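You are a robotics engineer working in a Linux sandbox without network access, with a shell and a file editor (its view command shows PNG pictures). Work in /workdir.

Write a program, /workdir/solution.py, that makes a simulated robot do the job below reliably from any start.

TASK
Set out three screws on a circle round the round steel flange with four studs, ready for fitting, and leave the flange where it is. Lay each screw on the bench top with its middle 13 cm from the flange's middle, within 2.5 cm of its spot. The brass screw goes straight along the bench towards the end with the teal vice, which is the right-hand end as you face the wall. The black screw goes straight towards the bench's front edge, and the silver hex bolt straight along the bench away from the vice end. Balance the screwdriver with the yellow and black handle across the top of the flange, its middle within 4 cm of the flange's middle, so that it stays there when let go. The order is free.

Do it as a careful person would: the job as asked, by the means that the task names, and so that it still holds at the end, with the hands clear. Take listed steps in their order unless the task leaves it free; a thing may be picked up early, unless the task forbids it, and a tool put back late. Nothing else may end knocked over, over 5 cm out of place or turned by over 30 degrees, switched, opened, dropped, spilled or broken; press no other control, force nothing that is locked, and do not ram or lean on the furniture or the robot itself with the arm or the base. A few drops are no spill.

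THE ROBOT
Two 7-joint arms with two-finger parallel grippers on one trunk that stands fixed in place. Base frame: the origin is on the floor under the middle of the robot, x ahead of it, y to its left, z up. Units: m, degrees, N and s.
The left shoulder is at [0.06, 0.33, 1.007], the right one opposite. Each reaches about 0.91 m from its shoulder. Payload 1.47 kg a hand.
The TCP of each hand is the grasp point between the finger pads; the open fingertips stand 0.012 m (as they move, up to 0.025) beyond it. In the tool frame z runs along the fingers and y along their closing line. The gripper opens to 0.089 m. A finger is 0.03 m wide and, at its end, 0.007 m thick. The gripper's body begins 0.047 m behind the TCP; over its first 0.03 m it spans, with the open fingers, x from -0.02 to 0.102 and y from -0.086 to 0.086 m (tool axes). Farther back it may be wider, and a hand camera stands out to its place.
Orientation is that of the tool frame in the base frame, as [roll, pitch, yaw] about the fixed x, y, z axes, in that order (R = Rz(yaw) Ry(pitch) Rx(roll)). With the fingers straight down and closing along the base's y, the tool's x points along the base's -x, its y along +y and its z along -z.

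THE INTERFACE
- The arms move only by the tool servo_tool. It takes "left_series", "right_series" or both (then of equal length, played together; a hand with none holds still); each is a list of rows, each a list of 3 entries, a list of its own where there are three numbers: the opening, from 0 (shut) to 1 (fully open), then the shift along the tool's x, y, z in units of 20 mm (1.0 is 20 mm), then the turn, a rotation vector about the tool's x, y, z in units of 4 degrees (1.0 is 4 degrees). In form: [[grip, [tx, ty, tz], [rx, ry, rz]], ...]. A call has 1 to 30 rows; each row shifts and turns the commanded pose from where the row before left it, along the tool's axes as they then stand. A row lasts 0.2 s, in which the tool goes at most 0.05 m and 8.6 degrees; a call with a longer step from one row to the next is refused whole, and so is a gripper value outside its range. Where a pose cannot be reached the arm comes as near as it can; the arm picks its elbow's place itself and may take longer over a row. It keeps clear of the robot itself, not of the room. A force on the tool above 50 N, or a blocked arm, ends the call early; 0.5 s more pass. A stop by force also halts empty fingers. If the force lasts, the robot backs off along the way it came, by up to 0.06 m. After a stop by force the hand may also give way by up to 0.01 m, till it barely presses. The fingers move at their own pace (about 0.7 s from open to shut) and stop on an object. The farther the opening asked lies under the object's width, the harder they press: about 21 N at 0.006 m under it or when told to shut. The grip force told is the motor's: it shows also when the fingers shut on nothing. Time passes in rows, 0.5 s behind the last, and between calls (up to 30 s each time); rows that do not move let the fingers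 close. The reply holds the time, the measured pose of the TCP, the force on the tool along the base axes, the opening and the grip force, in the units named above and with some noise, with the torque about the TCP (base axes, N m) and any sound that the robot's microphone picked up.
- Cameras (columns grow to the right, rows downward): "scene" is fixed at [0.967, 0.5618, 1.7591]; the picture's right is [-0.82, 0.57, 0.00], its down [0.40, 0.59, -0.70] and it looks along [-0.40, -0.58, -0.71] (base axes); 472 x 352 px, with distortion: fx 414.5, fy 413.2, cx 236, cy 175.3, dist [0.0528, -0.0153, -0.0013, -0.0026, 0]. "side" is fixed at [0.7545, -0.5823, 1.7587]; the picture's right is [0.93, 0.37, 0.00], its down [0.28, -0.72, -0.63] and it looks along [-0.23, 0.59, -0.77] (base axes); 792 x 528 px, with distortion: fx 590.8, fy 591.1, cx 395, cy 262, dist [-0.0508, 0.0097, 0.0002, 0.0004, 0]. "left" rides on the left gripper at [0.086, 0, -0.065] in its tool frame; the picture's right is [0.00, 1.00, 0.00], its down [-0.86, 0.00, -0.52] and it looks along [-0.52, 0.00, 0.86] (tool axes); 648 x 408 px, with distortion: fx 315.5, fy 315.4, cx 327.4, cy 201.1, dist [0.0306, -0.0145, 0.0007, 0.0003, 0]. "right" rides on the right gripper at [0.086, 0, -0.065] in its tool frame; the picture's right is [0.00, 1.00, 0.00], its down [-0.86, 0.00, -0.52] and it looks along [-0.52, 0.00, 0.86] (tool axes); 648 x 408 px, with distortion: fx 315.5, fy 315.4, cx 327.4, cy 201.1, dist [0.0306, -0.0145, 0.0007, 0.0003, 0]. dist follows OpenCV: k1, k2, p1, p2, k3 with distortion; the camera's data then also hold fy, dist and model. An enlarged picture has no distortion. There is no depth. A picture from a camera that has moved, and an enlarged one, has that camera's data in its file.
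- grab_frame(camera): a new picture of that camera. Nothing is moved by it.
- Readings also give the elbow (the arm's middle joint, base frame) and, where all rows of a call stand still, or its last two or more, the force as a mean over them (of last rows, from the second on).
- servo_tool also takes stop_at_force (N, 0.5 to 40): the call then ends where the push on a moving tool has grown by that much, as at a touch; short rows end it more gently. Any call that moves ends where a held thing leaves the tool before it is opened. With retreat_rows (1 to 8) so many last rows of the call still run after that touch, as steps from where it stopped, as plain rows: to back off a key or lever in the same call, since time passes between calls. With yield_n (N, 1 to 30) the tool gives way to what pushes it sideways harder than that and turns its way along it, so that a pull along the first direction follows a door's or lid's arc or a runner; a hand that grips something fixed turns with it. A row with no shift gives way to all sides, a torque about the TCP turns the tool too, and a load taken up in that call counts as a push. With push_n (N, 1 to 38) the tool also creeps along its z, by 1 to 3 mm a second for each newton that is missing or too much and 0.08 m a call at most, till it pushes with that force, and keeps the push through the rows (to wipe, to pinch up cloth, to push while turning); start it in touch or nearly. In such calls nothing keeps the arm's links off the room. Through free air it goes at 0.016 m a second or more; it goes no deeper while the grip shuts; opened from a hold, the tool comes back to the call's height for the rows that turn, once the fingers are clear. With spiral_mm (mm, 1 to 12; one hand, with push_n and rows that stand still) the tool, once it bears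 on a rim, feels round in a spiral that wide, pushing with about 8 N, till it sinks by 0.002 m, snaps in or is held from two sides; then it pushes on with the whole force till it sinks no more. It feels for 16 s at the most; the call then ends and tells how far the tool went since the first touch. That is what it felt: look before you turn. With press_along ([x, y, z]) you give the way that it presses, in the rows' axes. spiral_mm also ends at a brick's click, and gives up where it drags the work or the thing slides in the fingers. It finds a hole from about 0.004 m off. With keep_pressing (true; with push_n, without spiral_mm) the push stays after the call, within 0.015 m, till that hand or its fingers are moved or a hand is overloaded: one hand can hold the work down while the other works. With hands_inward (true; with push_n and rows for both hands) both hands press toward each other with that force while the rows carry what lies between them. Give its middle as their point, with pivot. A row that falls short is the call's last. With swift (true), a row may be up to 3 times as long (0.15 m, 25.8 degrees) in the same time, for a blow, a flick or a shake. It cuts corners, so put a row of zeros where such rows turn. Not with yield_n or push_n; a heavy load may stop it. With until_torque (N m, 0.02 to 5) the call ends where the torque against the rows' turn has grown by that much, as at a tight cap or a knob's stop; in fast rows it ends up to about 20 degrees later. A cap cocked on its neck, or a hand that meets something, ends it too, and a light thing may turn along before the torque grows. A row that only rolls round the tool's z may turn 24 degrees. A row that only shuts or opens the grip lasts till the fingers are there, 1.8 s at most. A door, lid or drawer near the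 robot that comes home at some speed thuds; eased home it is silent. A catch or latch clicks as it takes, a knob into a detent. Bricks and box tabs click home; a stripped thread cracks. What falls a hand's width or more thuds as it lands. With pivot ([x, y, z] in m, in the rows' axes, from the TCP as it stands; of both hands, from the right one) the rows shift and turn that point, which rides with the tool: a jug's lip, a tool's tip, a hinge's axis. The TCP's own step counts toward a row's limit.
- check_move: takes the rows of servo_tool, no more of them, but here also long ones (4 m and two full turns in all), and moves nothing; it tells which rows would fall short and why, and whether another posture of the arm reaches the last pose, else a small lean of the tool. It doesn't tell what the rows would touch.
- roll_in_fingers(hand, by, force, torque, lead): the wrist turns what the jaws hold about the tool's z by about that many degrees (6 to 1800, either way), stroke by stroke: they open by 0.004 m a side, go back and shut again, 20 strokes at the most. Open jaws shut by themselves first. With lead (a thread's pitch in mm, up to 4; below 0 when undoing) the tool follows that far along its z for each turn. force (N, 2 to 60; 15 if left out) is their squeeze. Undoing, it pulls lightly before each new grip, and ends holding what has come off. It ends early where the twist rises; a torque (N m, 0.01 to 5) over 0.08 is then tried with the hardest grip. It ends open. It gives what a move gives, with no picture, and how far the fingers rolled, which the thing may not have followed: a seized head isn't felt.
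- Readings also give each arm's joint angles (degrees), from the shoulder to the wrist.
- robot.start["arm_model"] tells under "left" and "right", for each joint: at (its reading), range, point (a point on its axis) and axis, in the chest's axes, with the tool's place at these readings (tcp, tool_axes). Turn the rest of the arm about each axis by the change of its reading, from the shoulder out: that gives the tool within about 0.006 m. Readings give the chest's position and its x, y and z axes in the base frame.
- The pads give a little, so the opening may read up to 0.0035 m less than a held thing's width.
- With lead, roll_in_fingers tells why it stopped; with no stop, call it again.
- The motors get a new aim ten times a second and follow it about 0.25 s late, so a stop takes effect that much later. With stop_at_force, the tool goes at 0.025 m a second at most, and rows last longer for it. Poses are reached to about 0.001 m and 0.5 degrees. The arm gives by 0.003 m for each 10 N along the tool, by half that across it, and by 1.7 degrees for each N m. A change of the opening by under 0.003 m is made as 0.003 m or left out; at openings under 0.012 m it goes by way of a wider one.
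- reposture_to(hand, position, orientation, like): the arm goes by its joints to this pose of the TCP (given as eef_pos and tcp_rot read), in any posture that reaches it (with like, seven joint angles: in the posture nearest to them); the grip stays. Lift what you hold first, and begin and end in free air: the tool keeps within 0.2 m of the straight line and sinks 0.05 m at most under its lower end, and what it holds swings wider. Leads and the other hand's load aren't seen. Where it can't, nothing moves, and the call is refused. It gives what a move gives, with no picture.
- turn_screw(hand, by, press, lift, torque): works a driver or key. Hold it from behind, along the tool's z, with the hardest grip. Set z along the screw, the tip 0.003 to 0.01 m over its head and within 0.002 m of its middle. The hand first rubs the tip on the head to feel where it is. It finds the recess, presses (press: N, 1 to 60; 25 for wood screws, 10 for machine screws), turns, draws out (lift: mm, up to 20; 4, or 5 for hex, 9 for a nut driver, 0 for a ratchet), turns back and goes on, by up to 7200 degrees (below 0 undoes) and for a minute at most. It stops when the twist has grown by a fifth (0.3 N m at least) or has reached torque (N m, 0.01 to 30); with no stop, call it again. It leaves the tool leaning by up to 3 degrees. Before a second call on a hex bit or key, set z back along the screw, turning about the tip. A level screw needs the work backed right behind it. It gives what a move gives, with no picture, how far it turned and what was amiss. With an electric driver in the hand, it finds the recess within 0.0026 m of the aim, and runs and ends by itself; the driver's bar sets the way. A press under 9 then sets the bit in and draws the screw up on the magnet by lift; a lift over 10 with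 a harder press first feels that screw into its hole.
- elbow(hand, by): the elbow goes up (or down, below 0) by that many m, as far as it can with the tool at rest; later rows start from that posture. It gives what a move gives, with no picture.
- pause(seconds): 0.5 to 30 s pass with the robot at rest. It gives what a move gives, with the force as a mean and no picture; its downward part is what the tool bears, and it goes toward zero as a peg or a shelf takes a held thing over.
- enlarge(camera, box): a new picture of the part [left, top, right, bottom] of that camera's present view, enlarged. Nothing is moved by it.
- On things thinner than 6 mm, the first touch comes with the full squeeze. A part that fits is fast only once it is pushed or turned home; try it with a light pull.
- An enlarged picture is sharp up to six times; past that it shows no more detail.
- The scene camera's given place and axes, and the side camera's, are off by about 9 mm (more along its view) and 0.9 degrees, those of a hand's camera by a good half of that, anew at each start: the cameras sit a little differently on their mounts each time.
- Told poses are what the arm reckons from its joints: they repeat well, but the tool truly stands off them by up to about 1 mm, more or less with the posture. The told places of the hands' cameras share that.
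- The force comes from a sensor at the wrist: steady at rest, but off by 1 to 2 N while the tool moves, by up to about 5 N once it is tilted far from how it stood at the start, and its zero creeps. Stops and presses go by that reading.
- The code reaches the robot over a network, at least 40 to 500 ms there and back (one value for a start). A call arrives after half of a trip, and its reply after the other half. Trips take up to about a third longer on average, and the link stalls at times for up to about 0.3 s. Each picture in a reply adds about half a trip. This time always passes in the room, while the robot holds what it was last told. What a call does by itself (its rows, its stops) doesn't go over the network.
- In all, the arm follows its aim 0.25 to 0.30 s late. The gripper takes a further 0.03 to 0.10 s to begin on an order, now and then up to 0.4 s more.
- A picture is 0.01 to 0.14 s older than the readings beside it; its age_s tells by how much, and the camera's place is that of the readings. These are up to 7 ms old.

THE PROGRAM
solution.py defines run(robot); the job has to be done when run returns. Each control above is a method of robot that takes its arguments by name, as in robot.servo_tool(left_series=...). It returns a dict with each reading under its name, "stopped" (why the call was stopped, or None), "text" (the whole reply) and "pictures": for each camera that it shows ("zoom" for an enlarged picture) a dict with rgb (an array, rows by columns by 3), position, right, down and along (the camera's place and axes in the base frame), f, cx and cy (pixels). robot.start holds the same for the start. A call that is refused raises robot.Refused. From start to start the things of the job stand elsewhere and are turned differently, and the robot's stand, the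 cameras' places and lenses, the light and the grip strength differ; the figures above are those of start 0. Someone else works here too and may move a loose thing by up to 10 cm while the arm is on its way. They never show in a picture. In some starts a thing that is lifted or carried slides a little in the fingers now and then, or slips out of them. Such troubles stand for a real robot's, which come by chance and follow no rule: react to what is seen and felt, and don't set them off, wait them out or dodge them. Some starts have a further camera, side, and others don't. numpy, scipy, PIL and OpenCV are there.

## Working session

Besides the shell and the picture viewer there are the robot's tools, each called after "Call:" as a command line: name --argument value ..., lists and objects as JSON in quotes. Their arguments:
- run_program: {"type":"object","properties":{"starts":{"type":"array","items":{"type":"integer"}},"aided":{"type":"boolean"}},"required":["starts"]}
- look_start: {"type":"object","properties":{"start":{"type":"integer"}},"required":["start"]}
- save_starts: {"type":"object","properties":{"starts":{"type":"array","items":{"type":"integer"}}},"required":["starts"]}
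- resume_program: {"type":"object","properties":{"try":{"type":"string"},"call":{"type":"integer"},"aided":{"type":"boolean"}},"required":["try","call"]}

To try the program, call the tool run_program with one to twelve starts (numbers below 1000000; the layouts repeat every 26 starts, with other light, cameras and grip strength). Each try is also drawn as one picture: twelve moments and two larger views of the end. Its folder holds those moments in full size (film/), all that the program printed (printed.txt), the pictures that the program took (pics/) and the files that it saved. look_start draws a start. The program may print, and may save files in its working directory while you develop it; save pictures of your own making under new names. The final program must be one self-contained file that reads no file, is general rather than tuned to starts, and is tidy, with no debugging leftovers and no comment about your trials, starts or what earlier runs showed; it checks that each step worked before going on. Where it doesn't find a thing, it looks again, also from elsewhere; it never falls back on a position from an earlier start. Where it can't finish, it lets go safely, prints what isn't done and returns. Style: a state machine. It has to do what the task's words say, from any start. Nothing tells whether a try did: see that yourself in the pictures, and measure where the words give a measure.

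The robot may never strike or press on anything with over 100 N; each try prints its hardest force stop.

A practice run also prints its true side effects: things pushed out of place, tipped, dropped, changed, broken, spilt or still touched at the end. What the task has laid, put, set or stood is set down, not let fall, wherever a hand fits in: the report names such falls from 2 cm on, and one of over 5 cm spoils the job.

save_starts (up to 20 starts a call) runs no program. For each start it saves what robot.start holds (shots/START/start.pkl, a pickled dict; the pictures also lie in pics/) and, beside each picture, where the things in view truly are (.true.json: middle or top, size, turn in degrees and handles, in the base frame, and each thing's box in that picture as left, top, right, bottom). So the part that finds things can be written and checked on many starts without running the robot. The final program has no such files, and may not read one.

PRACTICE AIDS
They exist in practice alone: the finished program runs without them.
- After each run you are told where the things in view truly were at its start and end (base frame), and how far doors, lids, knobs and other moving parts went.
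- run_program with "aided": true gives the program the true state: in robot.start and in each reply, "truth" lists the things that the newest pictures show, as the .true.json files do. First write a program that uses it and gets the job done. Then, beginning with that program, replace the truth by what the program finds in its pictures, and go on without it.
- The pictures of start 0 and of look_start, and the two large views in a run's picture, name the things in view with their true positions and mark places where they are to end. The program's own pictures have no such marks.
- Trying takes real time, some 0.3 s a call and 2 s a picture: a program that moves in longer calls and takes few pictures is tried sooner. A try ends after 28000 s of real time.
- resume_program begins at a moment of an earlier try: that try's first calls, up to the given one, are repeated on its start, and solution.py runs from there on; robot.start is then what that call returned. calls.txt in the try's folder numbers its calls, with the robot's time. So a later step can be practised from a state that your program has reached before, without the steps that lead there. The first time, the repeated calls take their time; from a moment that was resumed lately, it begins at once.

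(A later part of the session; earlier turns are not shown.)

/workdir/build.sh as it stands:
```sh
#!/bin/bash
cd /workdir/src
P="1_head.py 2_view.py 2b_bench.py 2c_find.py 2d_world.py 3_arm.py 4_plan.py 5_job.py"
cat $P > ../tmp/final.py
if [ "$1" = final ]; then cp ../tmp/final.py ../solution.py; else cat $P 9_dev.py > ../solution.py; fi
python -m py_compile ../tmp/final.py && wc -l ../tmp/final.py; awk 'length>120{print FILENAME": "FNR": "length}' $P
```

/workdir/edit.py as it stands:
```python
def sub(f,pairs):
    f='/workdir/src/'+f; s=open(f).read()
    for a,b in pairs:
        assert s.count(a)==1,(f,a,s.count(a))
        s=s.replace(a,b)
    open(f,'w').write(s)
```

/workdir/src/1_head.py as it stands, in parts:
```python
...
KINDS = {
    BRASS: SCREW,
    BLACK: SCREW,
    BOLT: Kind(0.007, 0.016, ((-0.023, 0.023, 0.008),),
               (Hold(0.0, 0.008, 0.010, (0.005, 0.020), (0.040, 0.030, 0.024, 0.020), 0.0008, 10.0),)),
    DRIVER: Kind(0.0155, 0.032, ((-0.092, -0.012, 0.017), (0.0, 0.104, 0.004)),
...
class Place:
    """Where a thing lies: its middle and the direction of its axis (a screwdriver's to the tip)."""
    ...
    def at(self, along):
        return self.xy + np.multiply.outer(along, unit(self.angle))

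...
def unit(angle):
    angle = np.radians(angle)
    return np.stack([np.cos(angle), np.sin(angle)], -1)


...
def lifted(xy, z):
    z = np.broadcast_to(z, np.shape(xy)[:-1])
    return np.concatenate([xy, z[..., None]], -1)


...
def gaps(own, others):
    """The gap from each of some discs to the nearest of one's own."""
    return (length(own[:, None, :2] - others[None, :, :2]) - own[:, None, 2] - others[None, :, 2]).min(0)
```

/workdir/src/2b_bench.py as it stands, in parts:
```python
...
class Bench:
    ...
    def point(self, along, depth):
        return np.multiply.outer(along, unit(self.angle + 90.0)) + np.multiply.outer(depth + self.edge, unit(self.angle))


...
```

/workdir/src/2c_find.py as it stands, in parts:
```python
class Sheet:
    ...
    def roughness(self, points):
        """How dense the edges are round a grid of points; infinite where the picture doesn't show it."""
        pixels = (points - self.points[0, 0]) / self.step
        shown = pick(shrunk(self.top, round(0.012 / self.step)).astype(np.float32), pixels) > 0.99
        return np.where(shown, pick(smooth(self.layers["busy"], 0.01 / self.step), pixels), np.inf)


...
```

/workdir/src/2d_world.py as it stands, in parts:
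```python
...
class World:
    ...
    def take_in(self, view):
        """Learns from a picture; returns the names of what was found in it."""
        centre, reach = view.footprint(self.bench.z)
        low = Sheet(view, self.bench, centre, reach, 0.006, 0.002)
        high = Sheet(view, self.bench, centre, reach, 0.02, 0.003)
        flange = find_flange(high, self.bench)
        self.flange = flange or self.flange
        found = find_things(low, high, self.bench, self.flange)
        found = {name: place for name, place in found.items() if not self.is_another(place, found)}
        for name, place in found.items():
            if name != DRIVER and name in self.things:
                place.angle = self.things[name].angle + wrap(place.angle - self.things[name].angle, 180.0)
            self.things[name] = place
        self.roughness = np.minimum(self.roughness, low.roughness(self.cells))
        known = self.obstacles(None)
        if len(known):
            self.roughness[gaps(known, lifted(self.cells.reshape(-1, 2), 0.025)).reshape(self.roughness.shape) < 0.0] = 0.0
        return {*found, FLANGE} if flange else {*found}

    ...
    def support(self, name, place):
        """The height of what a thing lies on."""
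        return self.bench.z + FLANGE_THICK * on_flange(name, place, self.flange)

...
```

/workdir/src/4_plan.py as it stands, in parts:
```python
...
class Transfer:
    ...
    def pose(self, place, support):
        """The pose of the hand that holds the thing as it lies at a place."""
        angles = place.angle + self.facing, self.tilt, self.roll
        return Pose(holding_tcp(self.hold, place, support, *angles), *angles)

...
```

```bash
cd /workdir && cat src/3_arm.py src/4_plan.py
```

```text
# ---------------------------------------------------------------- Moving

TOUCH, FIRM_TOUCH = 3.0, 8.0  # N


@dataclass
class Pose:
    tcp: np.ndarray
    heading: float
    tilt: float
    roll: float = 0.0

    @property
    def angles(self):
        return np.array([self.heading, self.tilt, self.roll])

    def raised(self, by):
        """Higher by so much, with a thing below still midway between the fingers."""
        down = finger_direction(self.heading, 0.0, self.roll)
        return Pose(self.tcp + by * down / down[2], *self.angles)

    def backed_up_to(self, z):
        """Drawn back along the fingers till the TCP is at least that high."""
        fingers = finger_direction(*self.angles)
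        return Pose(self.tcp + max(0.0, z - self.tcp[2]) * fingers / fingers[2], *self.angles)


class Arm:
    """One arm, moved through poses by the servo's relative rows."""

    def __init__(self, robot, name):
        self.robot, self.name = robot, name
        model = robot.start["arm_model"][name]
        self.shoulder = np.add(robot.start["chest position"], model["point"][0])
        self.side = np.sign(self.shoulder[1])
        self.twist_sign = np.sign(model["axis"][6][2])
        self.camera = Camera(robot, name)
        self.grip = FULL_OPENING
        self.read(robot.start)

    def read(self, reply):
        tcp = np.array(reply[self.name + "_eef_pos"])
        self.axes = Rotation.from_euler("xyz", reply[self.name + "_tcp_rot"], degrees=True).as_matrix()
        self.opening = reply[self.name + "_opening"]
        # The last joint cannot wrap round, so its reading tells which way the hand has been wound.
        wound = self.outward(tcp) + self.twist_sign * reply[self.name + "_joint angles"][6]
        heading = wound + wrap(bearing(self.axes[:, 1]) + 90.0 - wound)
        tilt = np.degrees(np.arctan2(self.axes[2, 0], -self.axes[2, 2]))
        self.pose = Pose(tcp, heading, tilt, -np.degrees(np.arcsin(self.axes[2, 1])))

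    def outward(self, tcp):
        return bearing(tcp - self.shoulder)

    def winding(self, pose):
        """A pose's heading, counted so that the hand is wound less than half a turn from facing outward."""
        return self.outward(pose.tcp) + wrap(pose.heading - self.outward(pose.tcp))

    def strain(self, tcp, heading, tilt, roll=0.0):
        """How awkward poses are for this arm: near zero when easy, infinite when out of reach."""
        fingers = finger_direction(heading, tilt, roll)
        wrist = tcp - WRIST_BACK * fingers - self.shoulder
        axial = np.sum(wrist * fingers, -1)
        span = np.hypot(axial, length(wrist - axial[..., None] * fingers) - WRIST_SIDE)
        room = np.minimum(length(wrist[..., :2]), length((tcp - self.shoulder)[..., :2]))
        twist = np.abs(wrap(heading - self.outward(tcp)))
        across = np.maximum(0.0, -self.side * tcp[..., 1])
        cost = (np.maximum(0.0, span - 0.58) / 0.03) ** 2 + (np.maximum(0.0, 0.24 - room) / 0.05) ** 2 \
            + (twist / 90.0) ** 2 + (across / 0.2) ** 2
        return np.where((span > ARM_SPAN) | (room < 0.14) | (twist > 145.0) | (across > 0.3), np.inf, cost)

    def rows(self, poses, step, turn):
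        """Rows along straight lines through the poses, bowed outward where a line nears the shoulder."""
        rows, start, tcp, axes = [], self.pose, self.pose.tcp, self.axes
        for end in poses:
            end = replace(end, heading=self.winding(end))
            keep_off = min(0.3, *(length((p.tcp - self.shoulder)[:2]) for p in (start, end)))
            swing = length(end.angles - start.angles)
            count = max(1, int(np.ceil(max(length(end.tcp - start.tcp) / step, swing / turn))))
            for part in np.arange(1, count + 1) / count:
                point = start.tcp + part * (end.tcp - start.tcp)
                radial = (point - self.shoulder)[:2]
                point[:2] += radial * max(0.0, keep_off / length(radial) - 1.0)
                turned = tool_axes(*(start.angles + part * (end.angles - start.angles)))
                spin = Rotation.from_matrix(axes.T @ turned).as_rotvec()
                pieces = int(max(length(point - tcp) / step, np.degrees(length(spin)) / turn) / 1.2) + 1
                for _ in range(pieces):
                    shift = axes.T @ (point - tcp) / pieces
                    rows.append([min(1.0, self.grip / FULL_OPENING), (shift / 0.02).tolist(),
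                                 (np.degrees(spin) / pieces / 4.0).tolist()])
                    axes = axes @ Rotation.from_rotvec(spin / pieces).as_matrix()
                tcp = point
            start = end
        return rows

    def play(self, rows, **options):
        """Plays rows; returns why they were stopped, or None."""
        for first in range(0, len(rows), 30):
            try:
                reply = self.robot.servo_tool(**{self.name + "_series": rows[first:first + 30]}, **options)
            except self.robot.Refused:
                return "refused"
            self.read(reply)
            if reply["stopped"]:
                return reply["stopped"]
        return None

    def move(self, *poses, step=0.04, turn=7.0):
        """Moves through the poses; tells whether the hand got to the last one."""
        stopped = self.play(self.rows(poses, step, turn))
        return not stopped and self.is_at(poses[-1])

    def is_at(self, pose):
        turned = Rotation.from_matrix(self.axes.T @ tool_axes(*pose.angles)).magnitude()
        return length(self.pose.tcp - pose.tcp) < 0.006 and np.degrees(turned) < 3.0

    def feel_down(self, pose, force=TOUCH):
        """Creeps down to the pose; tells whether the hand met something on the way."""
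        return self.play(self.rows([pose], 0.002, 2.0), stop_at_force=force) is not None

        self.grip = opening
        self.play([[min(1.0, opening / FULL_OPENING), [0, 0, 0], [0, 0, 0]]] * 2)

    def can_follow(self, *poses):
        rows = self.rows(poses, 0.3, 45.0)
        try:
            return "fall short" not in self.robot.check_move(**{self.name + "_series": rows})["text"]
        except self.robot.Refused:
            return False

    def route(self, pose, safe):
        """The poses that lead to a pose without passing lower than the safe height."""
        if length(pose.tcp - self.pose.tcp) < 0.05 and abs(wrap(pose.heading - self.pose.heading)) < 30.0:
            return [pose]
        via = [self.pose.backed_up_to(safe)] if self.pose.tcp[2] < safe else []
        return via + ([pose.backed_up_to(safe)] if pose.tcp[2] < safe else []) + [pose]

    def post(self, ahead, outward):
        """A high pose in front of the shoulder, with the camera looking straight down."""
        return Pose(self.shoulder + [ahead, self.side * outward, 0.21], 0.0, CAMERA_LEAN)

    def viewpoint(self, point, distance):
        """The cost and pose of the easiest view of a point, which then shows just clear of the fingers."""
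        views = []
        for tilt in np.arange(1.0, 70.0, 5.0):
            heading = self.outward(point)
            sight = finger_direction(heading, tilt - CAMERA_LEAN + 9.0)
            tcp = point - distance * sight - tool_axes(heading, tilt) @ CAMERA_AT
            cost = self.strain(tcp, heading, tilt) + ((tilt - 22.0) / 15.0) ** 2
            views.append((float(cost), Pose(tcp, heading, tilt)))
        return min(views, key=lambda view: view[0])


# ---------------------------------------------------------------- Planning

@dataclass
class Transfer:
    """One pick and one set-down. The hand faces along the thing's axis (0) or against it (180)."""
    name: str
    hold: Hold
    arm: Arm
    facing: float
    tilt: float
    roll: float
    target: Place
    final: bool

    def pose(self, place, support):
        """The pose of the hand that holds the thing as it lies at a place."""
        angles = place.angle + self.facing, self.tilt, self.roll
        return Pose(holding_tcp(self.hold, place, support, *angles), *angles)

    def held_place(self):
        """The place over which the hand has the thing now."""
        angle = self.arm.pose.heading - self.facing
        return Place((self.arm.pose.tcp - self.pose(Place(np.zeros(2), angle), 0.0).tcp)[:2], angle)


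def footprint(name, hold, place):
    """Discs for a thing and the fingers that let go of it."""
    return np.concatenate([discs(name, place), finger_discs(hold, place, hold.width + RELEASE)])


def crowding(gap, wanted):
    """The cost of a gap that is less than wanted."""
    return 4.0 * (max(0.0, wanted - gap) / wanted) ** 2


class Planner:
    """Chooses the hand, its tilt and, where no single hold serves both ends, a stop on the bench."""

    def __init__(self, arms, world):
        self.arms, self.world = arms, world

    def hold_costs(self, hold, place):
        """The cost of taking a hold on a thing at a place, indexed by hand, facing, tilt and roll."""
        heading, tilt, roll = np.meshgrid([place.angle, place.angle + 180.0], TILTS, ROLLS, indexing="ij")
        tcp = holding_tcp(hold, place, self.world.bench.z + CLEAR, heading, tilt, roll)
        lean = ((tilt - 15.0) / 30.0) ** 2 + 3.0 * (roll / hold.easy_roll) ** 2 + (roll != 0.0)
        return np.array([arm.strain(tcp, heading, tilt, roll) + lean for arm in self.arms])

    def goals(self, name):
        """The ways in which a thing may finally lie, each with a cost."""
        world = self.world
        if name == DRIVER:
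            # It has to pass between the studs.
            turns = [(world.flange.angle + quarter + skew, (skew / 4.0) ** 2)
                     for quarter in (0.0, 90.0, 180.0, 270.0) for skew in (-4.0, 0.0, 4.0)]
            return [(Place(world.flange.xy + DRIVER_LEAD * unit(angle), angle), cost) for angle, cost in turns]
        goals, obstacles = [], world.obstacles(name)
        for turn in range(0, 360, 10):
            place = Place(world.spot(name), world.bench.angle + turn)
            own = footprint(name, KINDS[name].holds[0], place)
            gap = gaps(own, obstacles).min()
            if gap > 0.004:
                goals.append((place, crowding(gap, 0.03) + crowding(world.open_space(own, True), 0.05)))
        return goals

    def stops(self, name):
        """Free places on the bench where a thing can be put down to be taken afresh, each with a cost."""
        world, bench = self.world, self.world.bench
        spots = [[*world.spot(other), 0.03, 0.0] for other in SPOT_TURN if other != name]
        obstacles, stops = np.concatenate([world.obstacles(name), spots]), []
        here, there = bench.along(world.things[name].xy), bench.along(world.flange.xy)
        for along in np.arange(min(here, there) - 0.25, max(here, there) + 0.25, 0.05):
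            for depth in (0.10, 0.14, 0.18, 0.23, 0.28, 0.34):
                for turn in range(0, 360, 30):
                    place = Place(bench.point(along, depth), bench.angle + turn)
                    own = footprint(name, KINDS[name].holds[0], place)
                    gap, edge = gaps(own, obstacles).min(), bench.depth(own[:, :2]).min()
                    if gap > 0.012 and edge > 0.03 and (space := world.open_space(own, False)) > 0.005:
                        stops.append((place, crowding(min(gap, space), 0.05) + crowding(edge, 0.09)))
        return stops

    def options(self, name, hold, targets, final):
        """Transfers from where a thing lies to the targets, each with its cost."""
        picks = self.hold_costs(hold, self.world.things[name])
        options = []
        for place, extra in targets:
            costs = picks + self.hold_costs(hold, place) + extra
            for hand, facing in np.ndindex(costs.shape[:2]):
                tilt, roll = np.unravel_index(np.argmin(costs[hand, facing]), costs.shape[2:])
                if np.isfinite(costs[hand, facing, tilt, roll]):
                    angles = 180.0 * facing, TILTS[tilt], ROLLS[roll]
                    transfer = Transfer(name, hold, self.arms[hand], *angles, place, final)
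                    options.append((costs[hand, facing, tilt, roll], transfer))
        return options

    def ranked(self, options):
        """The best few transfers, with those that pass close to clutter put back."""
        best = sorted(options, key=lambda option: option[0])[:40]
        best.sort(key=lambda option: option[0] + crowding(self.world.open_space(self.sweep(option[1]), True), 0.02))
        return [transfer for _, transfer in best]

    def transfers(self, name, stop_cost):
        """The transfers that bring a thing to its goal or a step nearer, best first."""
        goals, (hold, *spares) = self.goals(name), KINDS[name].holds
        options = self.options(name, hold, goals, True)
        if goals and min((cost for cost, _ in options), default=np.inf) > stop_cost:
            ending = np.min([self.hold_costs(hold, place) + cost for place, cost in goals], axis=0)
            stops = [(place, cost + stop_cost + np.min(self.hold_costs(hold, place) + ending))
                     for place, cost in self.stops(name)]
            options += self.options(name, hold, stops, False)
            for spare in spares:
                options += [(cost + 4.0, transfer) for cost, transfer in self.options(name, spare, stops, False)]
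        return self.ranked(options)

    def asides(self, name):
        """Transfers that only move a thing out of the way, best first."""
        return self.ranked(self.options(name, KINDS[name].holds[0], self.stops(name), False))

    def blocker(self, name):
        """The thing, if any, that leaves no room to take a thing or to lay it at its goal."""
        world, hold = self.world, KINDS[name].holds[0]
        others = {other: discs(other, place) for other, place in world.things.items() if other != name}
        if not self.goals(name):
            return min(others, key=lambda other: length(others[other][:, :2] - world.spot(name)).min(), default=None)
        fingers = finger_discs(hold, world.things[name], hold.openings[-1])
        return next((other for other in others if gaps(fingers, others[other]).min() < -0.002), None)

    def sweep(self, transfer):
        """Discs for all that a carried thing and the fingers pass over."""
        start, end, hold = self.world.things[transfer.name], transfer.target, transfer.hold
        turn = np.diff([transfer.arm.winding(transfer.pose(place, 0.0)) for place in (start, end)])[0]
        parts = []
        for part in np.linspace(0.0, 1.0, 25):
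            angle, grip = start.angle + part * turn, (1.0 - part) * start.at(hold.at) + part * end.at(hold.at)
            parts.append(footprint(transfer.name, hold, Place(grip - hold.at * unit(angle), angle)))
        return np.concatenate(parts)

    def carry_height(self, transfer):
        """How high over the bench a thing is carried: just clear of what lies on its way."""
        obstacles = self.world.obstacles(transfer.name)
        return 0.012 + obstacles[gaps(self.sweep(transfer), obstacles) < 0.015, 3].max(initial=0.004)
```

```bash
cd /workdir && cat src/5_job.py src/9_dev.py
```

```text
# ---------------------------------------------------------------- The job

# Posts, as distances ahead of a shoulder and outward from it: those for each look at the bench, and
# the one where an idle hand waits.
PARK = (0.32, 0.16)
SURVEYS = (((0.5, -0.08), PARK), ((0.5, 0.15), (0.38, -0.15), PARK))
MOST_TRIES = 12


class Job:
    """The state machine: each state is a method that returns the next one."""

    def __init__(self, robot):
        self.arms = [Arm(robot, "left"), Arm(robot, "right")]
        self.world = self.planner = self.transfer = None
        self.surveys, self.pictures = list(SURVEYS), []
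        self.doubted, self.sought, self.lookouts = {FLANGE, *KINDS}, None, []
        self.tries, self.stops = Counter(), Counter()
        self.accepted, self.given_up, self.missed = set(), set(), {}
        self.planned_from = self.carry_height = None
        self.bench_felt = self.returning = self.reviewed = False

    def run(self):
        state = self.survey
        while state:
            state = state()

    # Steps that the states share.

    def park(self, arm):
        post = arm.post(*PARK)
        if not arm.is_at(post):
            arm.grip = FULL_OPENING
            arm.move(*arm.route(post, self.world.bench.z + TRAVEL))

    def make_way_for(self, arm):
        for other in self.arms:
            if other is not arm:
                self.park(other)

    def travel(self, arm, pose):
        self.make_way_for(arm)
        arm.grip = FULL_OPENING
        return arm.move(*arm.route(pose, self.world.bench.z + TRAVEL))

    def look(self, arm):
        """Learns from a new picture; returns the names of what was found in it."""
        if arm.opening < FULL_OPENING - 0.001:
            arm.set_grip(FULL_OPENING)
        return self.world.take_in(arm.camera.view(arm.camera.take()))

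    def hover(self, transfer):
        """The pose just over a thing from which the hand's camera sees it whole."""
        place = self.world.things[transfer.name]
        grip = replace(transfer, hold=KINDS[transfer.name].holds[0]).pose(place, self.world.support(transfer.name, place))
        return grip.raised(CLEAR).backed_up_to(grip.tcp[2] + HOVER)

    def reachable(self, transfer):
        world, arm = self.world, transfer.arm
        self.make_way_for(arm)
        start, end = (transfer.pose(place, world.bench.z) for place in (world.things[transfer.name], transfer.target))
        there = arm.route(self.hover(transfer), world.bench.z + TRAVEL)
        return arm.can_follow(*there, start, start.raised(CLEAR), end.raised(CLEAR), end)

    def holding(self):
        least, most = self.transfer.hold.reads
        return least < self.transfer.arm.opening < most

    def is_done(self, name):
        """Whether a thing lies well within its tolerance; once accepted it is allowed a little more."""
        if self.world.slack(name) > (0.006 if name in self.accepted else 0.012):
            self.accepted.add(name)
            return True
        self.accepted.discard(name)
        return False

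    # The states that find things.

    def survey(self):
        """Takes pictures straight down from high posts, before anything is known of the bench."""
        posts = self.surveys.pop(0)
        for arm in self.arms:
            for post in posts:
                arm.move(arm.post(*post))
                self.pictures.append((arm.camera, arm.camera.take()))
        return self.find_bench

    def find_bench(self):
        views = [camera.view(picture) for camera, picture in self.pictures]
        z, agreement = bench_height(views)
        bench, edge = front_edge(views, z)
        if agreement < LEAST_AGREEMENT or edge < LEAST_EDGE:
            return self.survey if self.surveys else self.finish
        self.world = World(bench)
        self.planner = Planner(self.arms, self.world)
        for view in views:
            self.doubted -= self.world.take_in(view) - {FLANGE}
        return self.inspect

    def inspect(self):
        """Starts a look for the next thing whose place is in doubt."""
        self.sought = next((name for name in (FLANGE, *KINDS) if name in self.doubted), None)
        if self.sought is None:
            return self.choose
        self.lookouts = self.world.lookouts(self.sought)
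        return self.search

    def search(self):
        """Looks from one place after another until the sought thing shows."""
        world = self.world
        if not self.lookouts:
            self.doubted.remove(self.sought)
            world.things.pop(self.sought, None)
            if self.sought == FLANGE:
                world.flange = None
            return self.inspect if world.flange else self.finish
        xy, distance = self.lookouts.pop(0)
        views = [(*arm.viewpoint(lifted(xy, world.bench.z), distance), arm) for arm in self.arms]
        cost, pose, arm = min(views, key=lambda view: view[0] + view[2].is_at(view[2].post(*PARK)))
        if np.isfinite(cost):
            self.travel(arm, pose)
            self.doubted -= self.look(arm)
        return self.search if self.sought in self.doubted else self.inspect

    # The states that move things.

    def choose(self):
        """Plans the next transfer: the screws first, so that the screwdriver is not in their way."""
        for name in KINDS:
            if name not in self.world.things or name in self.given_up or self.is_done(name):
                continue
            blocker = self.planner.blocker(name)
            options = self.planner.asides(blocker) if blocker else []
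            options += self.planner.transfers(name, 4.0 * (1 + self.stops[name]))
            self.transfer = next(filter(self.reachable, options), None) if self.tries[name] < MOST_TRIES else None
            if self.transfer:
                self.tries[name] += 1
                return self.approach
            self.given_up.add(name)
        return self.finish if self.reviewed else self.review

    def approach(self):
        transfer = self.transfer
        self.planned_from = self.world.things[transfer.name]
        return self.aim if self.travel(transfer.arm, self.hover(transfer)) else self.choose

    def aim(self):
        """Looks from just above the thing, and goes on once two sightings in a row agree."""
        world, name = self.world, self.transfer.name
        for _ in range(4):
            before = world.things[name]
            if name not in self.look(self.transfer.arm):
                # If a look from elsewhere has just shown it here again, it is only hard to see from so near.
                if name in self.missed and before.is_near(self.missed.pop(name), 0.008, 10.0):
                    return self.grasp
                self.missed[name] = before
                self.doubted.add(name)
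                return self.inspect
            if not world.things[name].is_near(self.planned_from, 0.02, 15.0):
                return self.choose
            if world.things[name].is_near(before, 0.004, 5.0):
                return self.grasp
        return self.choose

    def grasp(self):
        """Straddles the thing, feels for what it lies on and shuts the fingers just above that."""
        transfer, world = self.transfer, self.world
        arm, hold, place = transfer.arm, transfer.hold, world.things[transfer.name]
        obstacles, support = world.obstacles(transfer.name), world.support(transfer.name, place)
        roomy = (width for width in hold.openings if gaps(finger_discs(hold, place, width), obstacles).min() > 0.004)
        # A rolled hand's lower finger touches early, so it goes down in two stages, the second narrower.
        stages = [next(roomy, hold.openings[-1])] + ([hold.width + 0.005] if transfer.roll else [])
        grip = transfer.pose(place, support)
        self.reviewed = self.returning = False
        arm.grip = stages[0]
        if not arm.move(grip.raised(CLEAR)):
            return self.withdraw
        for opening in stages:
            arm.set_grip(opening)
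            touched = arm.feel_down(grip.raised(-0.02))
            felt = arm.pose.tcp[2] - tip_depth(opening, transfer.tilt, transfer.roll)
            if not touched or abs(felt - support) > (0.005 if self.bench_felt else 0.014):
                return self.withdraw
        arm.move(arm.pose.raised(max(hold.tip_gap, transfer.pose(place, felt).tcp[2] - arm.pose.tcp[2])))
        arm.set_grip(0.0)
        if not self.holding():
            return self.let_go
        world.bench.z, self.bench_felt = world.bench.z + felt - support, True
        self.carry_height = self.planner.carry_height(transfer)
        return self.carry

    def carry(self):
        arm = self.transfer.arm
        over = self.transfer.pose(self.transfer.target, self.world.bench.z + self.carry_height)
        lift = arm.pose.raised(over.tcp[2] - arm.pose.tcp[2])
        arrived = arm.move(lift, step=0.012) and arm.move(over, step=0.025, turn=5.0)
        if not self.holding():
            return self.withdraw
        return self.set_down if arrived or self.returning else self.turn_back

    def set_down(self):
        """Lowers the thing until it rests; a touch too high means that something is in the way."""
        transfer = self.transfer
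        place = transfer.held_place()
        rest = transfer.pose(place, self.world.support(transfer.name, place))
        for force in (TOUCH, FIRM_TOUCH):
            transfer.arm.feel_down(rest.raised(-0.022), force)
            if not self.holding():
                return self.withdraw
            if transfer.arm.pose.tcp[2] < rest.tcp[2] + 0.005:
                self.stops[transfer.name] += not transfer.final
                return self.let_go
        return self.let_go if self.returning else self.turn_back

    def turn_back(self):
        """Takes the thing back to where it lay."""
        self.transfer = replace(self.transfer, target=self.world.things[self.transfer.name], final=False)
        self.returning = True
        return self.carry

    def let_go(self):
        arm = self.transfer.arm
        arm.set_grip(max(arm.opening, self.transfer.hold.width / 2) + RELEASE)
        return self.withdraw

    def withdraw(self):
        """Lifts the empty hand. The thing should lie under it, but only a look will tell."""
        transfer = self.transfer
        self.world.things[transfer.name] = transfer.held_place()
        self.doubted |= {FLANGE, transfer.name}
        transfer.arm.move(transfer.arm.pose.raised(CLEAR), step=0.015)
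        return self.inspect

    # The states that end the job.

    def review(self):
        """Has everything looked at once more, since any of it may have been disturbed."""
        self.doubted, self.reviewed = {FLANGE, *KINDS}, True
        return self.inspect

    def finish(self):
        if self.world is None:
            print("Not done: the bench was not found.")
            return None
        for arm in self.arms:
            self.park(arm)
        if self.world.flange is None:
            print("Not done: the flange was not found.")
            return None
        for name in KINDS:
            if name not in self.world.things:
                print(f"Not done: the {name} was not found.")
            elif self.world.slack(name) < 0.0:
                print(f"Not done: the {name} is not in its place.")
        return None


def run(robot):
    Job(robot).run()

# ---- development only
import pickle as _pk, builtins as _b, time as _time
_F=open('log.txt','w')
def _log(*a): _b.print(*a,file=_F,flush=True)
def print(*a): _b.print(*a); _log(*a)
class _Spy:
    def __init__(s,r): s._r=r; s.start=r.start; s.Refused=r.Refused; s.log=[]; s.truth={}; s.last=r.start; s.low=9; s.n=0; s.note(r.start,'start')
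    def note(s,r,what):
        for t in r.get('truth',[]):
            if 'centre' not in t: continue
            o=s.truth.get(t['name'])
            if o and (np.linalg.norm(np.subtract(o['centre'],t['centre']))>0.004 or abs(wrap(o.get('yaw',0)-t.get('yaw',0)))>4):
                _log('      truth',r.get('t',''),what[:5],t['name'][-11:],o['centre'],'->',t['centre'],t.get('yaw'),t.get('tilt'))
            s.truth[t['name']]=t
    def __getattr__(s,k):
        f=getattr(s._r,k)
        def g(**a):
            try: r=f(**a)
            except s.Refused as x: _log('      REFUSED',k,x); raise
            s.n+=1
            if 't' in r:
                s.last=r; s.low=min(s.low,r['left_elbow'][2],r['right_elbow'][2])
            if r.get('stopped') and 'as much as was asked' not in r['stopped']: _log('      STOPPED',r['stopped'])
            if k=='check_move' and 'short' in r['text']: _log('      check:',r['text'][:200])
            if k=='servo_tool':
                extra=[l for l in r['text'].split('\n') if not l.startswith(('t:','left_','right_','chest','left joints','right joints','stopped in'))]
                if extra: _log('      text:',extra)
            s.note(r,k)
            if r.get('pictures'):
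                c=list(r['pictures'])[0]; p=dict(r['pictures'][c]); p['rgb']=cv2.imencode('.png',p['rgb'])[1]
                s.log.append(dict(n=s.n,cam=c,pic=p,truth=r.get('truth'),known=dict(s.truth),state=_STATE[0],
                    read={k:v for k,v in s.last.items() if k.startswith(('left_','right_'))}))
            return r
        return g
_STATE=['']
def _trace(name):
    f=getattr(Job,name)
    def g(self):
        _STATE[0]=name; t=self.transfer; extra=''
        if name=='approach': extra=f"{t.name} {t.arm.name} at {t.hold.at} facing {t.facing} tilt {t.tilt} roll {t.roll} -> {t.target.xy.round(3)} {t.target.angle:.0f} final {t.final}"
        if name in ('set_down','carry'): extra=f"open {t.arm.opening} h {self.carry_height:.3f} z {self.world.bench.z:.4f}"
        if name in ('let_go','withdraw','turn_back'):
            p=t.held_place(); extra=f"open {t.arm.opening} dz {t.arm.pose.tcp[2]-t.pose(p,self.world.support(t.name,p)).tcp[2]:.4f} at {p.xy.round(3)}"
        if name=='search': extra=f"{self.sought} {np.round(self.lookouts[0][0],2) if self.lookouts else None}"
        if name=='finish' and self.world: extra=str({n:round(float(self.world.slack(n)),4) for n in KINDS})+f" tries {dict(self.tries)}"
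        if name not in('inspect','choose'): _log(f"[{_SPY[0].last['t']:.0f}s #{_SPY[0].n}] {name} {extra}")
        r=f(self)
        if name=='find_bench': _log('   ',self.world and self.world.bench,[(a.camera.offset.round(4),round(a.camera.match,2)) for a in self.arms])
        return r
    setattr(Job,name,g)
for _n in ('survey','find_bench','search','inspect','choose','approach','aim','grasp','carry','set_down','turn_back','let_go','withdraw','review','finish'): _trace(_n)
_take=World.take_in
def _take_in(self,view):
    t0=_time.process_time(); f=_take(self,view)
    _log(f'    saw #{_SPY[0].n} {_time.process_time()-t0:.1f}s',' | '.join(f"{n[:3]} {p.xy[0]:.3f} {p.xy[1]:.3f} {wrap(p.angle):.0f} ({p.score:.2f})" for n in (FLANGE,*KINDS) if n in f for p in [self.flange if n==FLANGE else self.things[n]]))
    return f
World.take_in=_take_in
_SPY=[None]; _run=run
def run(robot):
    _SPY[0]=_Spy(robot)
    try: _run(_SPY[0])
    finally:
        _log('lowest elbow',_SPY[0].low)
        _pk.dump(_SPY[0].log,open('log.pkl','wb'))
```

```bash
cd /workdir && cat edit.py summ.py data.py && python - <<'E'
from edit import sub
sub('2b_bench.py',[("        return np.multiply.outer(along, unit(self.angle + 90.0)) + np.multiply.outer(depth + self.edge, unit(self.angle))",
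"        return Place(np.multiply.outer(along, unit(self.angle + 90.0)), self.angle).at(depth + self.edge)")])
sub('2d_world.py',[("            self.roughness[gaps(known, lifted(self.cells.reshape(-1, 2), 0.025)).reshape(self.roughness.shape) < 0.0] = 0.0",
"            covered = gaps(known, lifted(self.cells.reshape(-1, 2), 0.025)) < 0.0\n            self.roughness[covered.reshape(self.roughness.shape)] = 0.0")])
sub('5_job.py',[("""        place = self.world.things[transfer.name]
        grip = replace(transfer, hold=KINDS[transfer.name].holds[0]).pose(place, self.world.support(transfer.name, place))""",
"""        name, place = transfer.name, self.world.things[transfer.name]
        grip = replace(transfer, hold=KINDS[name].holds[0]).pose(place, self.world.support(name, place))""")])
E
./build.sh
```

```text
def sub(f,pairs):
    f='/workdir/src/'+f; s=open(f).read()
    for a,b in pairs:
        assert s.count(a)==1,(f,a,s.count(a))
        s=s.replace(a,b)
    open(f,'w').write(s)
import pickle, json, glob, sys, numpy as np
for s in map(int, sys.argv[1:]):
    d=pickle.load(open(f'shots/{s}/start.pkl','rb'))
    th={}
    for f in glob.glob(f'shots/{s}/pics/*.true.json'):
        cam=f.split('_')[-1].split('.')[0]
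        for t in json.load(open(f))['things']:
            th.setdefault(t['name'],(t,[]))[1].append(cam)
    print('---',s, list(d['pictures']), 'L',d['left_eef_pos'],d['left_tcp_rot'],'R',d['right_eef_pos'],d['right_tcp_rot'], d['chest position'])
    for c in ('scene','side'):
        if c in d['pictures']:
            p=d['pictures'][c]; print('   cam',c,p['position'],p['along'],p['f'],p['rgb'].shape)
    for n,(t,c) in sorted(th.items()):
        print('  ',n,t.get('centre',t.get('top')),t.get('size'),t.get('yaw'),t.get('tilt'),t.get('handles',''),c)
import pickle,glob,json,cv2,numpy as np
from mont import mont
NAMES=['brass screw','black screw','hex bolt','screwdriver','flange','tape','workbench']
def short(ts):
    o={}
    for t in ts:
        for n in NAMES:
            if n in t['name']: o[n]=t
    return o
def starts(cams=('scene','side','left','right'),which=None):
    for d in sorted(glob.glob('/workdir/shots/*'),key=lambda x:int(x.split('/')[-1])):
        s=int(d.split('/')[-1])
        if which is not None and s not in which: continue
        st=pickle.load(open(d+'/start.pkl','rb')); al={}
        for f in glob.glob(d+'/pics/*.true.json'): al.update(short(json.load(open(f))['things']))
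        for c in cams:
            if c in st['pictures']:
                yield dict(id=f's{s}',run=f's{s}',cam=c,pic=st['pictures'][c],truth=al,state='start',read=st,n=0)
def runs(pat='006_*'):
    for f in sorted(sum([glob.glob(f'/workdir/runs/{p}/log.pkl') for p in pat.split()],[])):
        run=f.split('/')[-2]
        log=pickle.load(open(f,'rb')); wb={}
        for e in log:
            for t in e['truth'] or []:
                if 'workbench' in t['name']: wb={'workbench':t}
        for e in log:
            e['pic']['rgb']=cv2.imdecode(e['pic']['rgb'],1); e['truth']={**short(e['known'].values()),**wb}; e['id']=run.replace('_start','_')+'#%d'%e['n']; e['run']=run
            yield e
1194 ../tmp/final.py
```

Call:
run_program --starts '[0,14]' --aided true

```text
start 0: the program ran to its end; ended at 247 s after 108 calls; force stops 0; side effects: none; picture: runs/007_start0/film.png
truly, at the start (base frame, m): eighty millimetre brass screw middle [0.563, -0.318, 0.947], turned 180.0 degrees; window workbench top [0.8, 0.2, 0.94], turned 180.0 degrees; eighty millimetre black screw middle [0.544, -0.228, 0.947], turned 180.0 degrees; sixty millimetre hex bolt middle [0.538, 0.065, 0.948], turned 180.0 degrees; flat screwdriver middle [0.512, 0.286, 0.955], turned 91.0 degrees; blank flange middle [0.858, 0.046, 0.955], turned 180.0 degrees
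truly, at the end (base frame, m): eighty millimetre brass screw middle [0.854, -0.089, 0.946], turned -160.0 degrees; window workbench top [0.8, 0.2, 0.94], turned 180.0 degrees; eighty millimetre black screw middle [0.727, 0.04, 0.946], turned -130.0 degrees; sixty millimetre hex bolt middle [0.862, 0.176, 0.948], turned 170.0 degrees; flat screwdriver middle [0.868, 0.048, 0.971], turned 2.0 degrees; blank flange middle [0.858, 0.046, 0.955], turned 180.0 degrees

start 14: the program ran to its end; ended at 196 s after 105 calls; force stops 0; side effects: none; picture: runs/007_start14/film.png
truly, at the start (base frame, m): eighty millimetre brass screw middle [0.251, -0.61, 0.947], turned 135.0 degrees; window workbench top [0.707, -0.424, 0.94], turned 135.0 degrees; eighty millimetre black screw middle [0.289, -0.514, 0.947], turned 135.0 degrees; sixty millimetre hex bolt middle [0.527, -0.292, 0.948], turned 135.0 degrees; flat screwdriver middle [0.824, -0.129, 0.955], turned -87.0 degrees; blank flange middle [0.488, -0.584, 0.955], turned 135.0 degrees
truly, at the end (base frame, m): eighty millimetre brass screw middle [0.394, -0.68, 0.946], turned 136.0 degrees; window workbench top [0.707, -0.424, 0.94], turned 135.0 degrees; eighty millimetre black screw middle [0.397, -0.497, 0.946], turned -174.0 degrees; sixty millimetre hex bolt middle [0.58, -0.491, 0.947], turned 168.0 degrees; flat screwdriver middle [0.477, -0.576, 0.971], turned 133.0 degrees; blank flange middle [0.488, -0.584, 0.955], turned 135.0 degrees; tape measure middle [0.421, -0.852, 0.978], turned 135.0 degrees
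```

```bash
cd /workdir && cat runs/007_start0/log.txt; cat runs/007_start14/log.txt
```

```text
[0s #0] survey 
[20s #8] find_bench 
    saw #8 0.5s scr 0.518 0.292 88 (0.83)
    saw #8 0.6s hex 0.506 0.367 67 (0.69) | scr 0.515 0.280 89 (0.69)
    saw #8 0.7s bra 0.565 -0.321 -180 (1.09) | bla 0.546 -0.231 -180 (0.64) | hex 0.539 0.054 4 (1.04)
    saw #8 0.4s bra 0.566 -0.321 -179 (1.27) | bla 0.546 -0.234 -178 (0.75)
    Bench(z=np.float64(0.9404000000000002), angle=np.float64(-0.5), edge=np.float64(0.47200000000000003)) [(array([0., 0., 0.]), 0.45), (array([0., 0., 0.]), 0.45)]
[20s #8] search flange [ 0.67 -0.01]
    saw #10 0.7s bla 0.546 -0.227 178 (0.67)
[29s #10] search flange [ 0.67 -0.51]
    saw #13 0.3s 
[37s #13] search flange [0.68 0.49]
    saw #16 0.3s 
[43s #16] search flange [0.67 0.24]
    saw #18 0.4s scr 0.518 0.289 86 (0.65)
[47s #18] search flange [ 0.67 -0.26]
    saw #21 0.4s bra 0.564 -0.319 179 (1.07)
[54s #21] search flange [0.81 0.1 ]
    saw #24 0.3s fla 0.856 0.046 0 (0.75)
[67s #26] approach brass screw right at 0.0 facing 180.0 tilt 50.0 roll 0.0 -> [ 0.855 -0.084] 200 final True
[71s #27] aim 
    saw #28 0.3s bra 0.566 -0.319 -180 (1.24)
[71s #28] grasp 
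[84s #33] carry open 0.0071 h 0.016 z 0.9404
      truth 86.0 servo brass screw [0.563, -0.321, 0.947] -> [0.563, -0.321, 0.961] -180.0 14
      truth 91.0 servo brass screw [0.563, -0.321, 0.961] -> [0.854, -0.087, 0.966] -160.0 14
[91s #35] set_down open 0.0071 h 0.016 z 0.9404
      truth 94.5 servo brass screw [0.854, -0.087, 0.966] -> [0.854, -0.087, 0.947] -160.0 14
[94s #36] let_go open 0.0071 dz -0.0011 at [ 0.855 -0.086]
[97s #37] withdraw open 0.0172 dz -0.0012 at [ 0.855 -0.085]
[98s #38] search flange [0.86 0.05]
    saw #40 0.3s fla 0.859 0.046 0 (0.88)
[101s #40] search brass screw [ 0.85 -0.08]
    saw #42 0.3s fla 0.859 0.044 0 (0.80) | bra 0.855 -0.089 -162 (1.21)
[103s #43] approach black screw right at 0.0 facing 180.0 tilt 35.0 roll 0.0 -> [0.729 0.045] 230 final True
[108s #44] aim 
    saw #45 0.2s bla 0.545 -0.230 -180 (0.68)
[108s #45] grasp 
[119s #50] carry open 0.0071 h 0.016 z 0.9405
      truth 120.7 servo black screw [0.544, -0.231, 0.947] -> [0.543, -0.231, 0.963] -179.0 23
      truth 124.6 servo black screw [0.543, -0.231, 0.963] -> [0.727, 0.041, 0.963] -130.0 24
[125s #52] set_down open 0.0071 h 0.016 z 0.9405
      truth 127.5 servo black screw [0.727, 0.041, 0.963] -> [0.727, 0.041, 0.947] -130.0 24
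[128s #53] let_go open 0.0071 dz 0.0004 at [0.729 0.045]
[129s #54] withdraw open 0.0172 dz 0.0004 at [0.729 0.045]
[131s #55] search flange [0.86 0.04]
    saw #57 0.4s fla 0.859 0.046 0 (0.88) | bla 0.728 0.038 -130 (0.91)
[138s #59] approach hex bolt left at 0.0 facing 0.0 tilt 45.0 roll 0.0 -> [0.861 0.176] 350 final True
[142s #60] aim 
    saw #61 0.4s hex 0.537 0.065 -3 (1.00)
    saw #62 0.4s hex 0.536 0.065 -3 (0.99)
[142s #62] grasp 
[157s #67] carry open 0.0092 h 0.016 z 0.9391
      truth 158.0 servo re hex bolt [0.538, 0.065, 0.948] -> [0.537, 0.065, 0.964] 178.0 2
      truth 161.7 servo re hex bolt [0.537, 0.065, 0.964] -> [0.863, 0.175, 0.965] 170.0 2
[162s #69] set_down open 0.0092 h 0.016 z 0.9391
      truth 164.8 servo re hex bolt [0.863, 0.175, 0.965] -> [0.862, 0.176, 0.948] 170.0 2
[165s #70] let_go open 0.0092 dz 0.0000 at [0.861 0.175]
[166s #71] withdraw open 0.0191 dz 0.0000 at [0.861 0.175]
[168s #72] search flange [0.86 0.05]
    saw #74 0.7s fla 0.857 0.045 0 (0.79) | bra 0.851 -0.089 -164 (1.26) | bla 0.727 0.042 -132 (0.93) | hex 0.864 0.170 -9 (1.14)
[170s #75] approach screwdriver left at -0.045 facing 0.0 tilt 45.0 roll 0.0 -> [0.871 0.045] 0 final True
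[177s #76] aim 
    saw #77 0.3s scr 0.513 0.289 89 (0.89)
    saw #78 0.3s scr 0.513 0.289 89 (0.86)
[177s #78] grasp 
[191s #83] carry open 0.0323 h 0.042 z 0.9395
      STOPPED stopped in row 4 (left hand): the held thing left the tool; the commanded pose is now the measured one
[192s #84] withdraw open 0.0 dz 0.0424 at [0.513 0.289]
[194s #85] search flange [0.86 0.04]
    saw #87 0.6s fla 0.857 0.046 0 (0.82) | bra 0.851 -0.089 -164 (1.22) | bla 0.727 0.041 -131 (0.93) | hex 0.864 0.170 -6 (1.03)
[198s #87] search screwdriver [0.51 0.29]
    saw #89 0.4s scr 0.511 0.282 84 (0.67)
[203s #90] approach screwdriver left at -0.045 facing 0.0 tilt 45.0 roll 0.0 -> [0.871 0.046] 0 final True
[208s #91] aim 
    saw #92 0.3s scr 0.511 0.287 85 (0.84)
    saw #93 0.3s scr 0.510 0.287 88 (0.78)
[208s #93] grasp 
[222s #98] carry open 0.0323 h 0.042 z 0.9395
      truth 223.6 servo screwdriver [0.509, 0.284, 0.955] -> [0.509, 0.285, 0.997] 90.0 0
      truth 228.1 servo screwdriver [0.509, 0.285, 0.997] -> [0.868, 0.046, 0.996] 2.0 5
[228s #100] set_down open 0.0313 h 0.042 z 0.9395
      truth 232.1 servo screwdriver [0.868, 0.046, 0.996] -> [0.868, 0.047, 0.972] 2.0 5
[232s #101] let_go open 0.0313 dz 0.0018 at [0.871 0.044]
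[234s #102] withdraw open 0.0412 dz 0.0018 at [0.871 0.044]
[235s #103] search flange [0.86 0.05]
    saw #105 0.7s fla 0.857 0.044 0 (0.76) | bra 0.852 -0.090 -164 (1.25) | bla 0.727 0.042 -131 (0.80) | hex 0.864 0.170 -8 (0.98) | scr 0.870 0.046 1 (1.19)
[238s #105] review 
[238s #105] search flange [0.86 0.04]
    saw #107 0.7s fla 0.858 0.044 0 (0.75) | bra 0.852 -0.090 -163 (1.24) | bla 0.726 0.041 -132 (0.78) | hex 0.865 0.174 -10 (1.10) | scr 0.870 0.046 1 (1.19)
[241s #107] finish {'brass screw': 0.0181, 'black screw': 0.02, 'hex bolt': 0.0189, 'screwdriver': 0.0276} tries {'brass screw': 1, 'black screw': 1, 'hex bolt': 1, 'screwdriver': 2}
lowest elbow 1.1399
[0s #0] survey 
[18s #8] find_bench 
    saw #8 0.4s 
    saw #8 0.1s 
    saw #8 0.7s hex 0.529 -0.289 134 (0.75)
    saw #8 0.6s fla 0.490 -0.582 44 (0.81) | bla 0.294 -0.511 133 (0.88) | hex 0.527 -0.296 139 (0.95)
    Bench(z=np.float64(0.9442000000000003), angle=np.float64(-44.5), edge=np.float64(0.47600000000000003)) [(array([0., 0., 0.]), 0.45), (array([0., 0., 0.]), 0.45)]
[18s #8] search flange [ 0.49 -0.58]
    saw #10 0.5s fla 0.490 -0.583 44 (0.77) | bla 0.296 -0.516 133 (0.88) | hex 0.529 -0.305 136 (1.13)
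[24s #10] search brass screw [ 0.83 -0.12]
    saw #12 0.5s scr 0.825 -0.127 -88 (1.06)
[28s #12] search brass screw [ 0.13 -0.83]
    saw #14 0.4s 
[35s #14] search brass screw [ 0.31 -0.65]
    saw #16 0.4s bra 0.252 -0.612 134 (1.04) | bla 0.290 -0.520 135 (1.04)
[38s #17] approach brass screw right at 0.0 facing 180.0 tilt 15.0 roll 0.0 -> [ 0.399 -0.676] 136 final True
[40s #18] aim 
    saw #19 0.3s bra 0.252 -0.611 135 (1.03)
[40s #19] grasp 
[51s #24] carry open 0.0072 h 0.016 z 0.9407
      truth 53.2 servo brass screw [0.251, -0.611, 0.947] -> [0.25, -0.611, 0.962] 136.0 2
      truth 56.0 servo brass screw [0.25, -0.611, 0.962] -> [0.397, -0.677, 0.963] 136.0 2
[56s #26] set_down open 0.0072 h 0.016 z 0.9407
      truth 58.8 servo brass screw [0.397, -0.677, 0.963] -> [0.397, -0.677, 0.947] 136.0 2
[59s #27] let_go open 0.0072 dz 0.0003 at [ 0.398 -0.677]
      truth 60.8 servo brass screw [0.397, -0.677, 0.947] -> [0.394, -0.68, 0.946] 136.0 30
[61s #28] withdraw open 0.0168 dz 0.0003 at [ 0.399 -0.676]
[62s #29] search flange [ 0.49 -0.58]
    saw #31 0.6s fla 0.490 -0.584 44 (0.84) | bra 0.396 -0.679 133 (1.22) | bla 0.294 -0.514 133 (0.91) | hex 0.528 -0.302 134 (0.94)
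[64s #32] approach black screw right at 0.0 facing 180.0 tilt 15.0 roll 0.0 -> [ 0.397 -0.493] 186 final True
[68s #33] aim 
    saw #34 0.3s bla 0.289 -0.515 135 (0.98)
    saw #35 0.3s bla 0.289 -0.515 135 (0.98)
[68s #35] grasp 
[80s #40] carry open 0.0072 h 0.016 z 0.9407
      truth 80.6 servo black screw [0.288, -0.515, 0.947] -> [0.288, -0.515, 0.964] 136.0 8
      truth 83.5 servo black screw [0.288, -0.515, 0.964] -> [0.397, -0.494, 0.964] -174.0 9
[84s #42] set_down open 0.0072 h 0.016 z 0.9407
      truth 86.3 servo black screw [0.397, -0.494, 0.964] -> [0.397, -0.494, 0.947] -174.0 9
[86s #43] let_go open 0.0072 dz -0.0005 at [ 0.398 -0.493]
[88s #44] withdraw open 0.0168 dz -0.0005 at [ 0.398 -0.493]
[89s #45] search flange [ 0.49 -0.58]
    saw #47 0.6s fla 0.491 -0.584 44 (0.86) | bra 0.396 -0.679 133 (1.20) | bla 0.400 -0.498 -176 (0.99) | hex 0.530 -0.302 136 (1.16)
[91s #48] approach hex bolt right at 0.0 facing 180.0 tilt 15.0 roll 0.0 -> [ 0.582 -0.492] 166 final True
[95s #49] aim 
    saw #50 0.3s hex 0.524 -0.296 135 (0.78)
    saw #51 0.3s hex 0.524 -0.296 135 (0.78)
[95s #51] grasp 
      truth 105.7 servo re hex bolt [0.527, -0.292, 0.948] -> [0.522, -0.296, 0.948] 136.0 43
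[106s #56] carry open 0.0092 h 0.016 z 0.9407
      truth 106.8 servo re hex bolt [0.522, -0.296, 0.948] -> [0.522, -0.296, 0.963] 136.0 43
      truth 109.2 servo re hex bolt [0.522, -0.296, 0.963] -> [0.579, -0.493, 0.965] 167.0 43
[109s #58] set_down open 0.0092 h 0.016 z 0.9407
      truth 112.1 servo re hex bolt [0.579, -0.493, 0.965] -> [0.579, -0.494, 0.948] 167.0 43
[112s #59] let_go open 0.0092 dz -0.0002 at [ 0.583 -0.492]
[113s #60] withdraw open 0.0192 dz -0.0002 at [ 0.583 -0.492]
[115s #61] search flange [ 0.49 -0.58]
    saw #63 0.5s fla 0.490 -0.584 44 (0.86) | bra 0.395 -0.679 133 (1.22) | bla 0.400 -0.498 -176 (0.98) | hex 0.580 -0.499 165 (0.76)
[116s #64] approach screwdriver right at 0.028 facing 180.0 tilt 20.0 roll -30.0 -> [ 0.669 -0.198] 196 final False
[124s #65] aim 
    saw #66 0.4s scr 0.822 -0.126 -88 (1.14)
[124s #66] grasp 
[138s #73] carry open 0.006 h 0.016 z 0.9387
      truth 138.9 servo screwdriver [0.825, -0.129, 0.956] -> [0.816, -0.129, 0.971] -86.0 0
      STOPPED stopped in row 14 (right hand): the held thing left the tool; the commanded pose is now the measured one
      truth 142.3 servo screwdriver [0.816, -0.129, 0.971] -> [0.739, -0.174, 0.955] -133.0 0
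[142s #75] withdraw open 0.0 dz 0.0164 at [ 0.699 -0.184]
[145s #76] search flange [ 0.49 -0.58]
    saw #78 0.6s fla 0.490 -0.584 44 (0.89) | bra 0.395 -0.679 133 (1.21) | bla 0.399 -0.497 -176 (0.99) | hex 0.580 -0.499 165 (0.72)
[149s #78] search screwdriver [ 0.7  -0.18]
    saw #80 0.6s 
[153s #80] search screwdriver [ 0.7  -0.18]
    saw #82 0.7s 
[156s #82] search screwdriver [ 0.63 -0.11]
    saw #84 0.9s 
[159s #84] search screwdriver [ 0.77 -0.11]
    saw #86 0.5s scr 0.742 -0.171 -133 (1.03)
[161s #87] approach screwdriver right at -0.045 facing 180.0 tilt 30.0 roll 0.0 -> [ 0.481 -0.574] 134 final True
[165s #88] aim 
    saw #89 0.3s scr 0.739 -0.171 -133 (1.04)
[165s #89] grasp 
[176s #94] carry open 0.0332 h 0.042 z 0.9399
      truth 177.8 servo screwdriver [0.739, -0.174, 0.955] -> [0.738, -0.174, 0.997] -133.0 0
      truth 182.8 servo screwdriver [0.738, -0.174, 0.997] -> [0.478, -0.575, 0.993] 134.0 9
[183s #96] set_down open 0.032 h 0.042 z 0.9399
      truth 186.1 servo screwdriver [0.478, -0.575, 0.993] -> [0.479, -0.575, 0.971] 134.0 9
[188s #98] let_go open 0.032 dz 0.0020 at [ 0.48  -0.573]
[189s #99] withdraw open 0.0416 dz 0.0019 at [ 0.48  -0.573]
[190s #100] search flange [ 0.49 -0.58]
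    saw #102 0.7s fla 0.491 -0.585 44 (0.76) | bra 0.395 -0.679 133 (1.19) | bla 0.399 -0.498 -176 (0.97) | hex 0.578 -0.499 164 (0.76) | scr 0.480 -0.577 133 (1.18)
[192s #102] review 
[192s #102] search flange [ 0.49 -0.59]
    saw #104 0.7s fla 0.491 -0.585 44 (0.78) | bra 0.396 -0.680 133 (1.20) | bla 0.399 -0.498 -176 (1.00) | hex 0.578 -0.499 164 (0.77) | scr 0.480 -0.577 133 (1.18)
[194s #104] finish {'brass screw': 0.0207, 'black screw': 0.0205, 'hex bolt': 0.0174, 'screwdriver': 0.0264} tries {'brass screw': 1, 'black screw': 1, 'hex bolt': 1, 'screwdriver': 2}
lowest elbow 1.187
```

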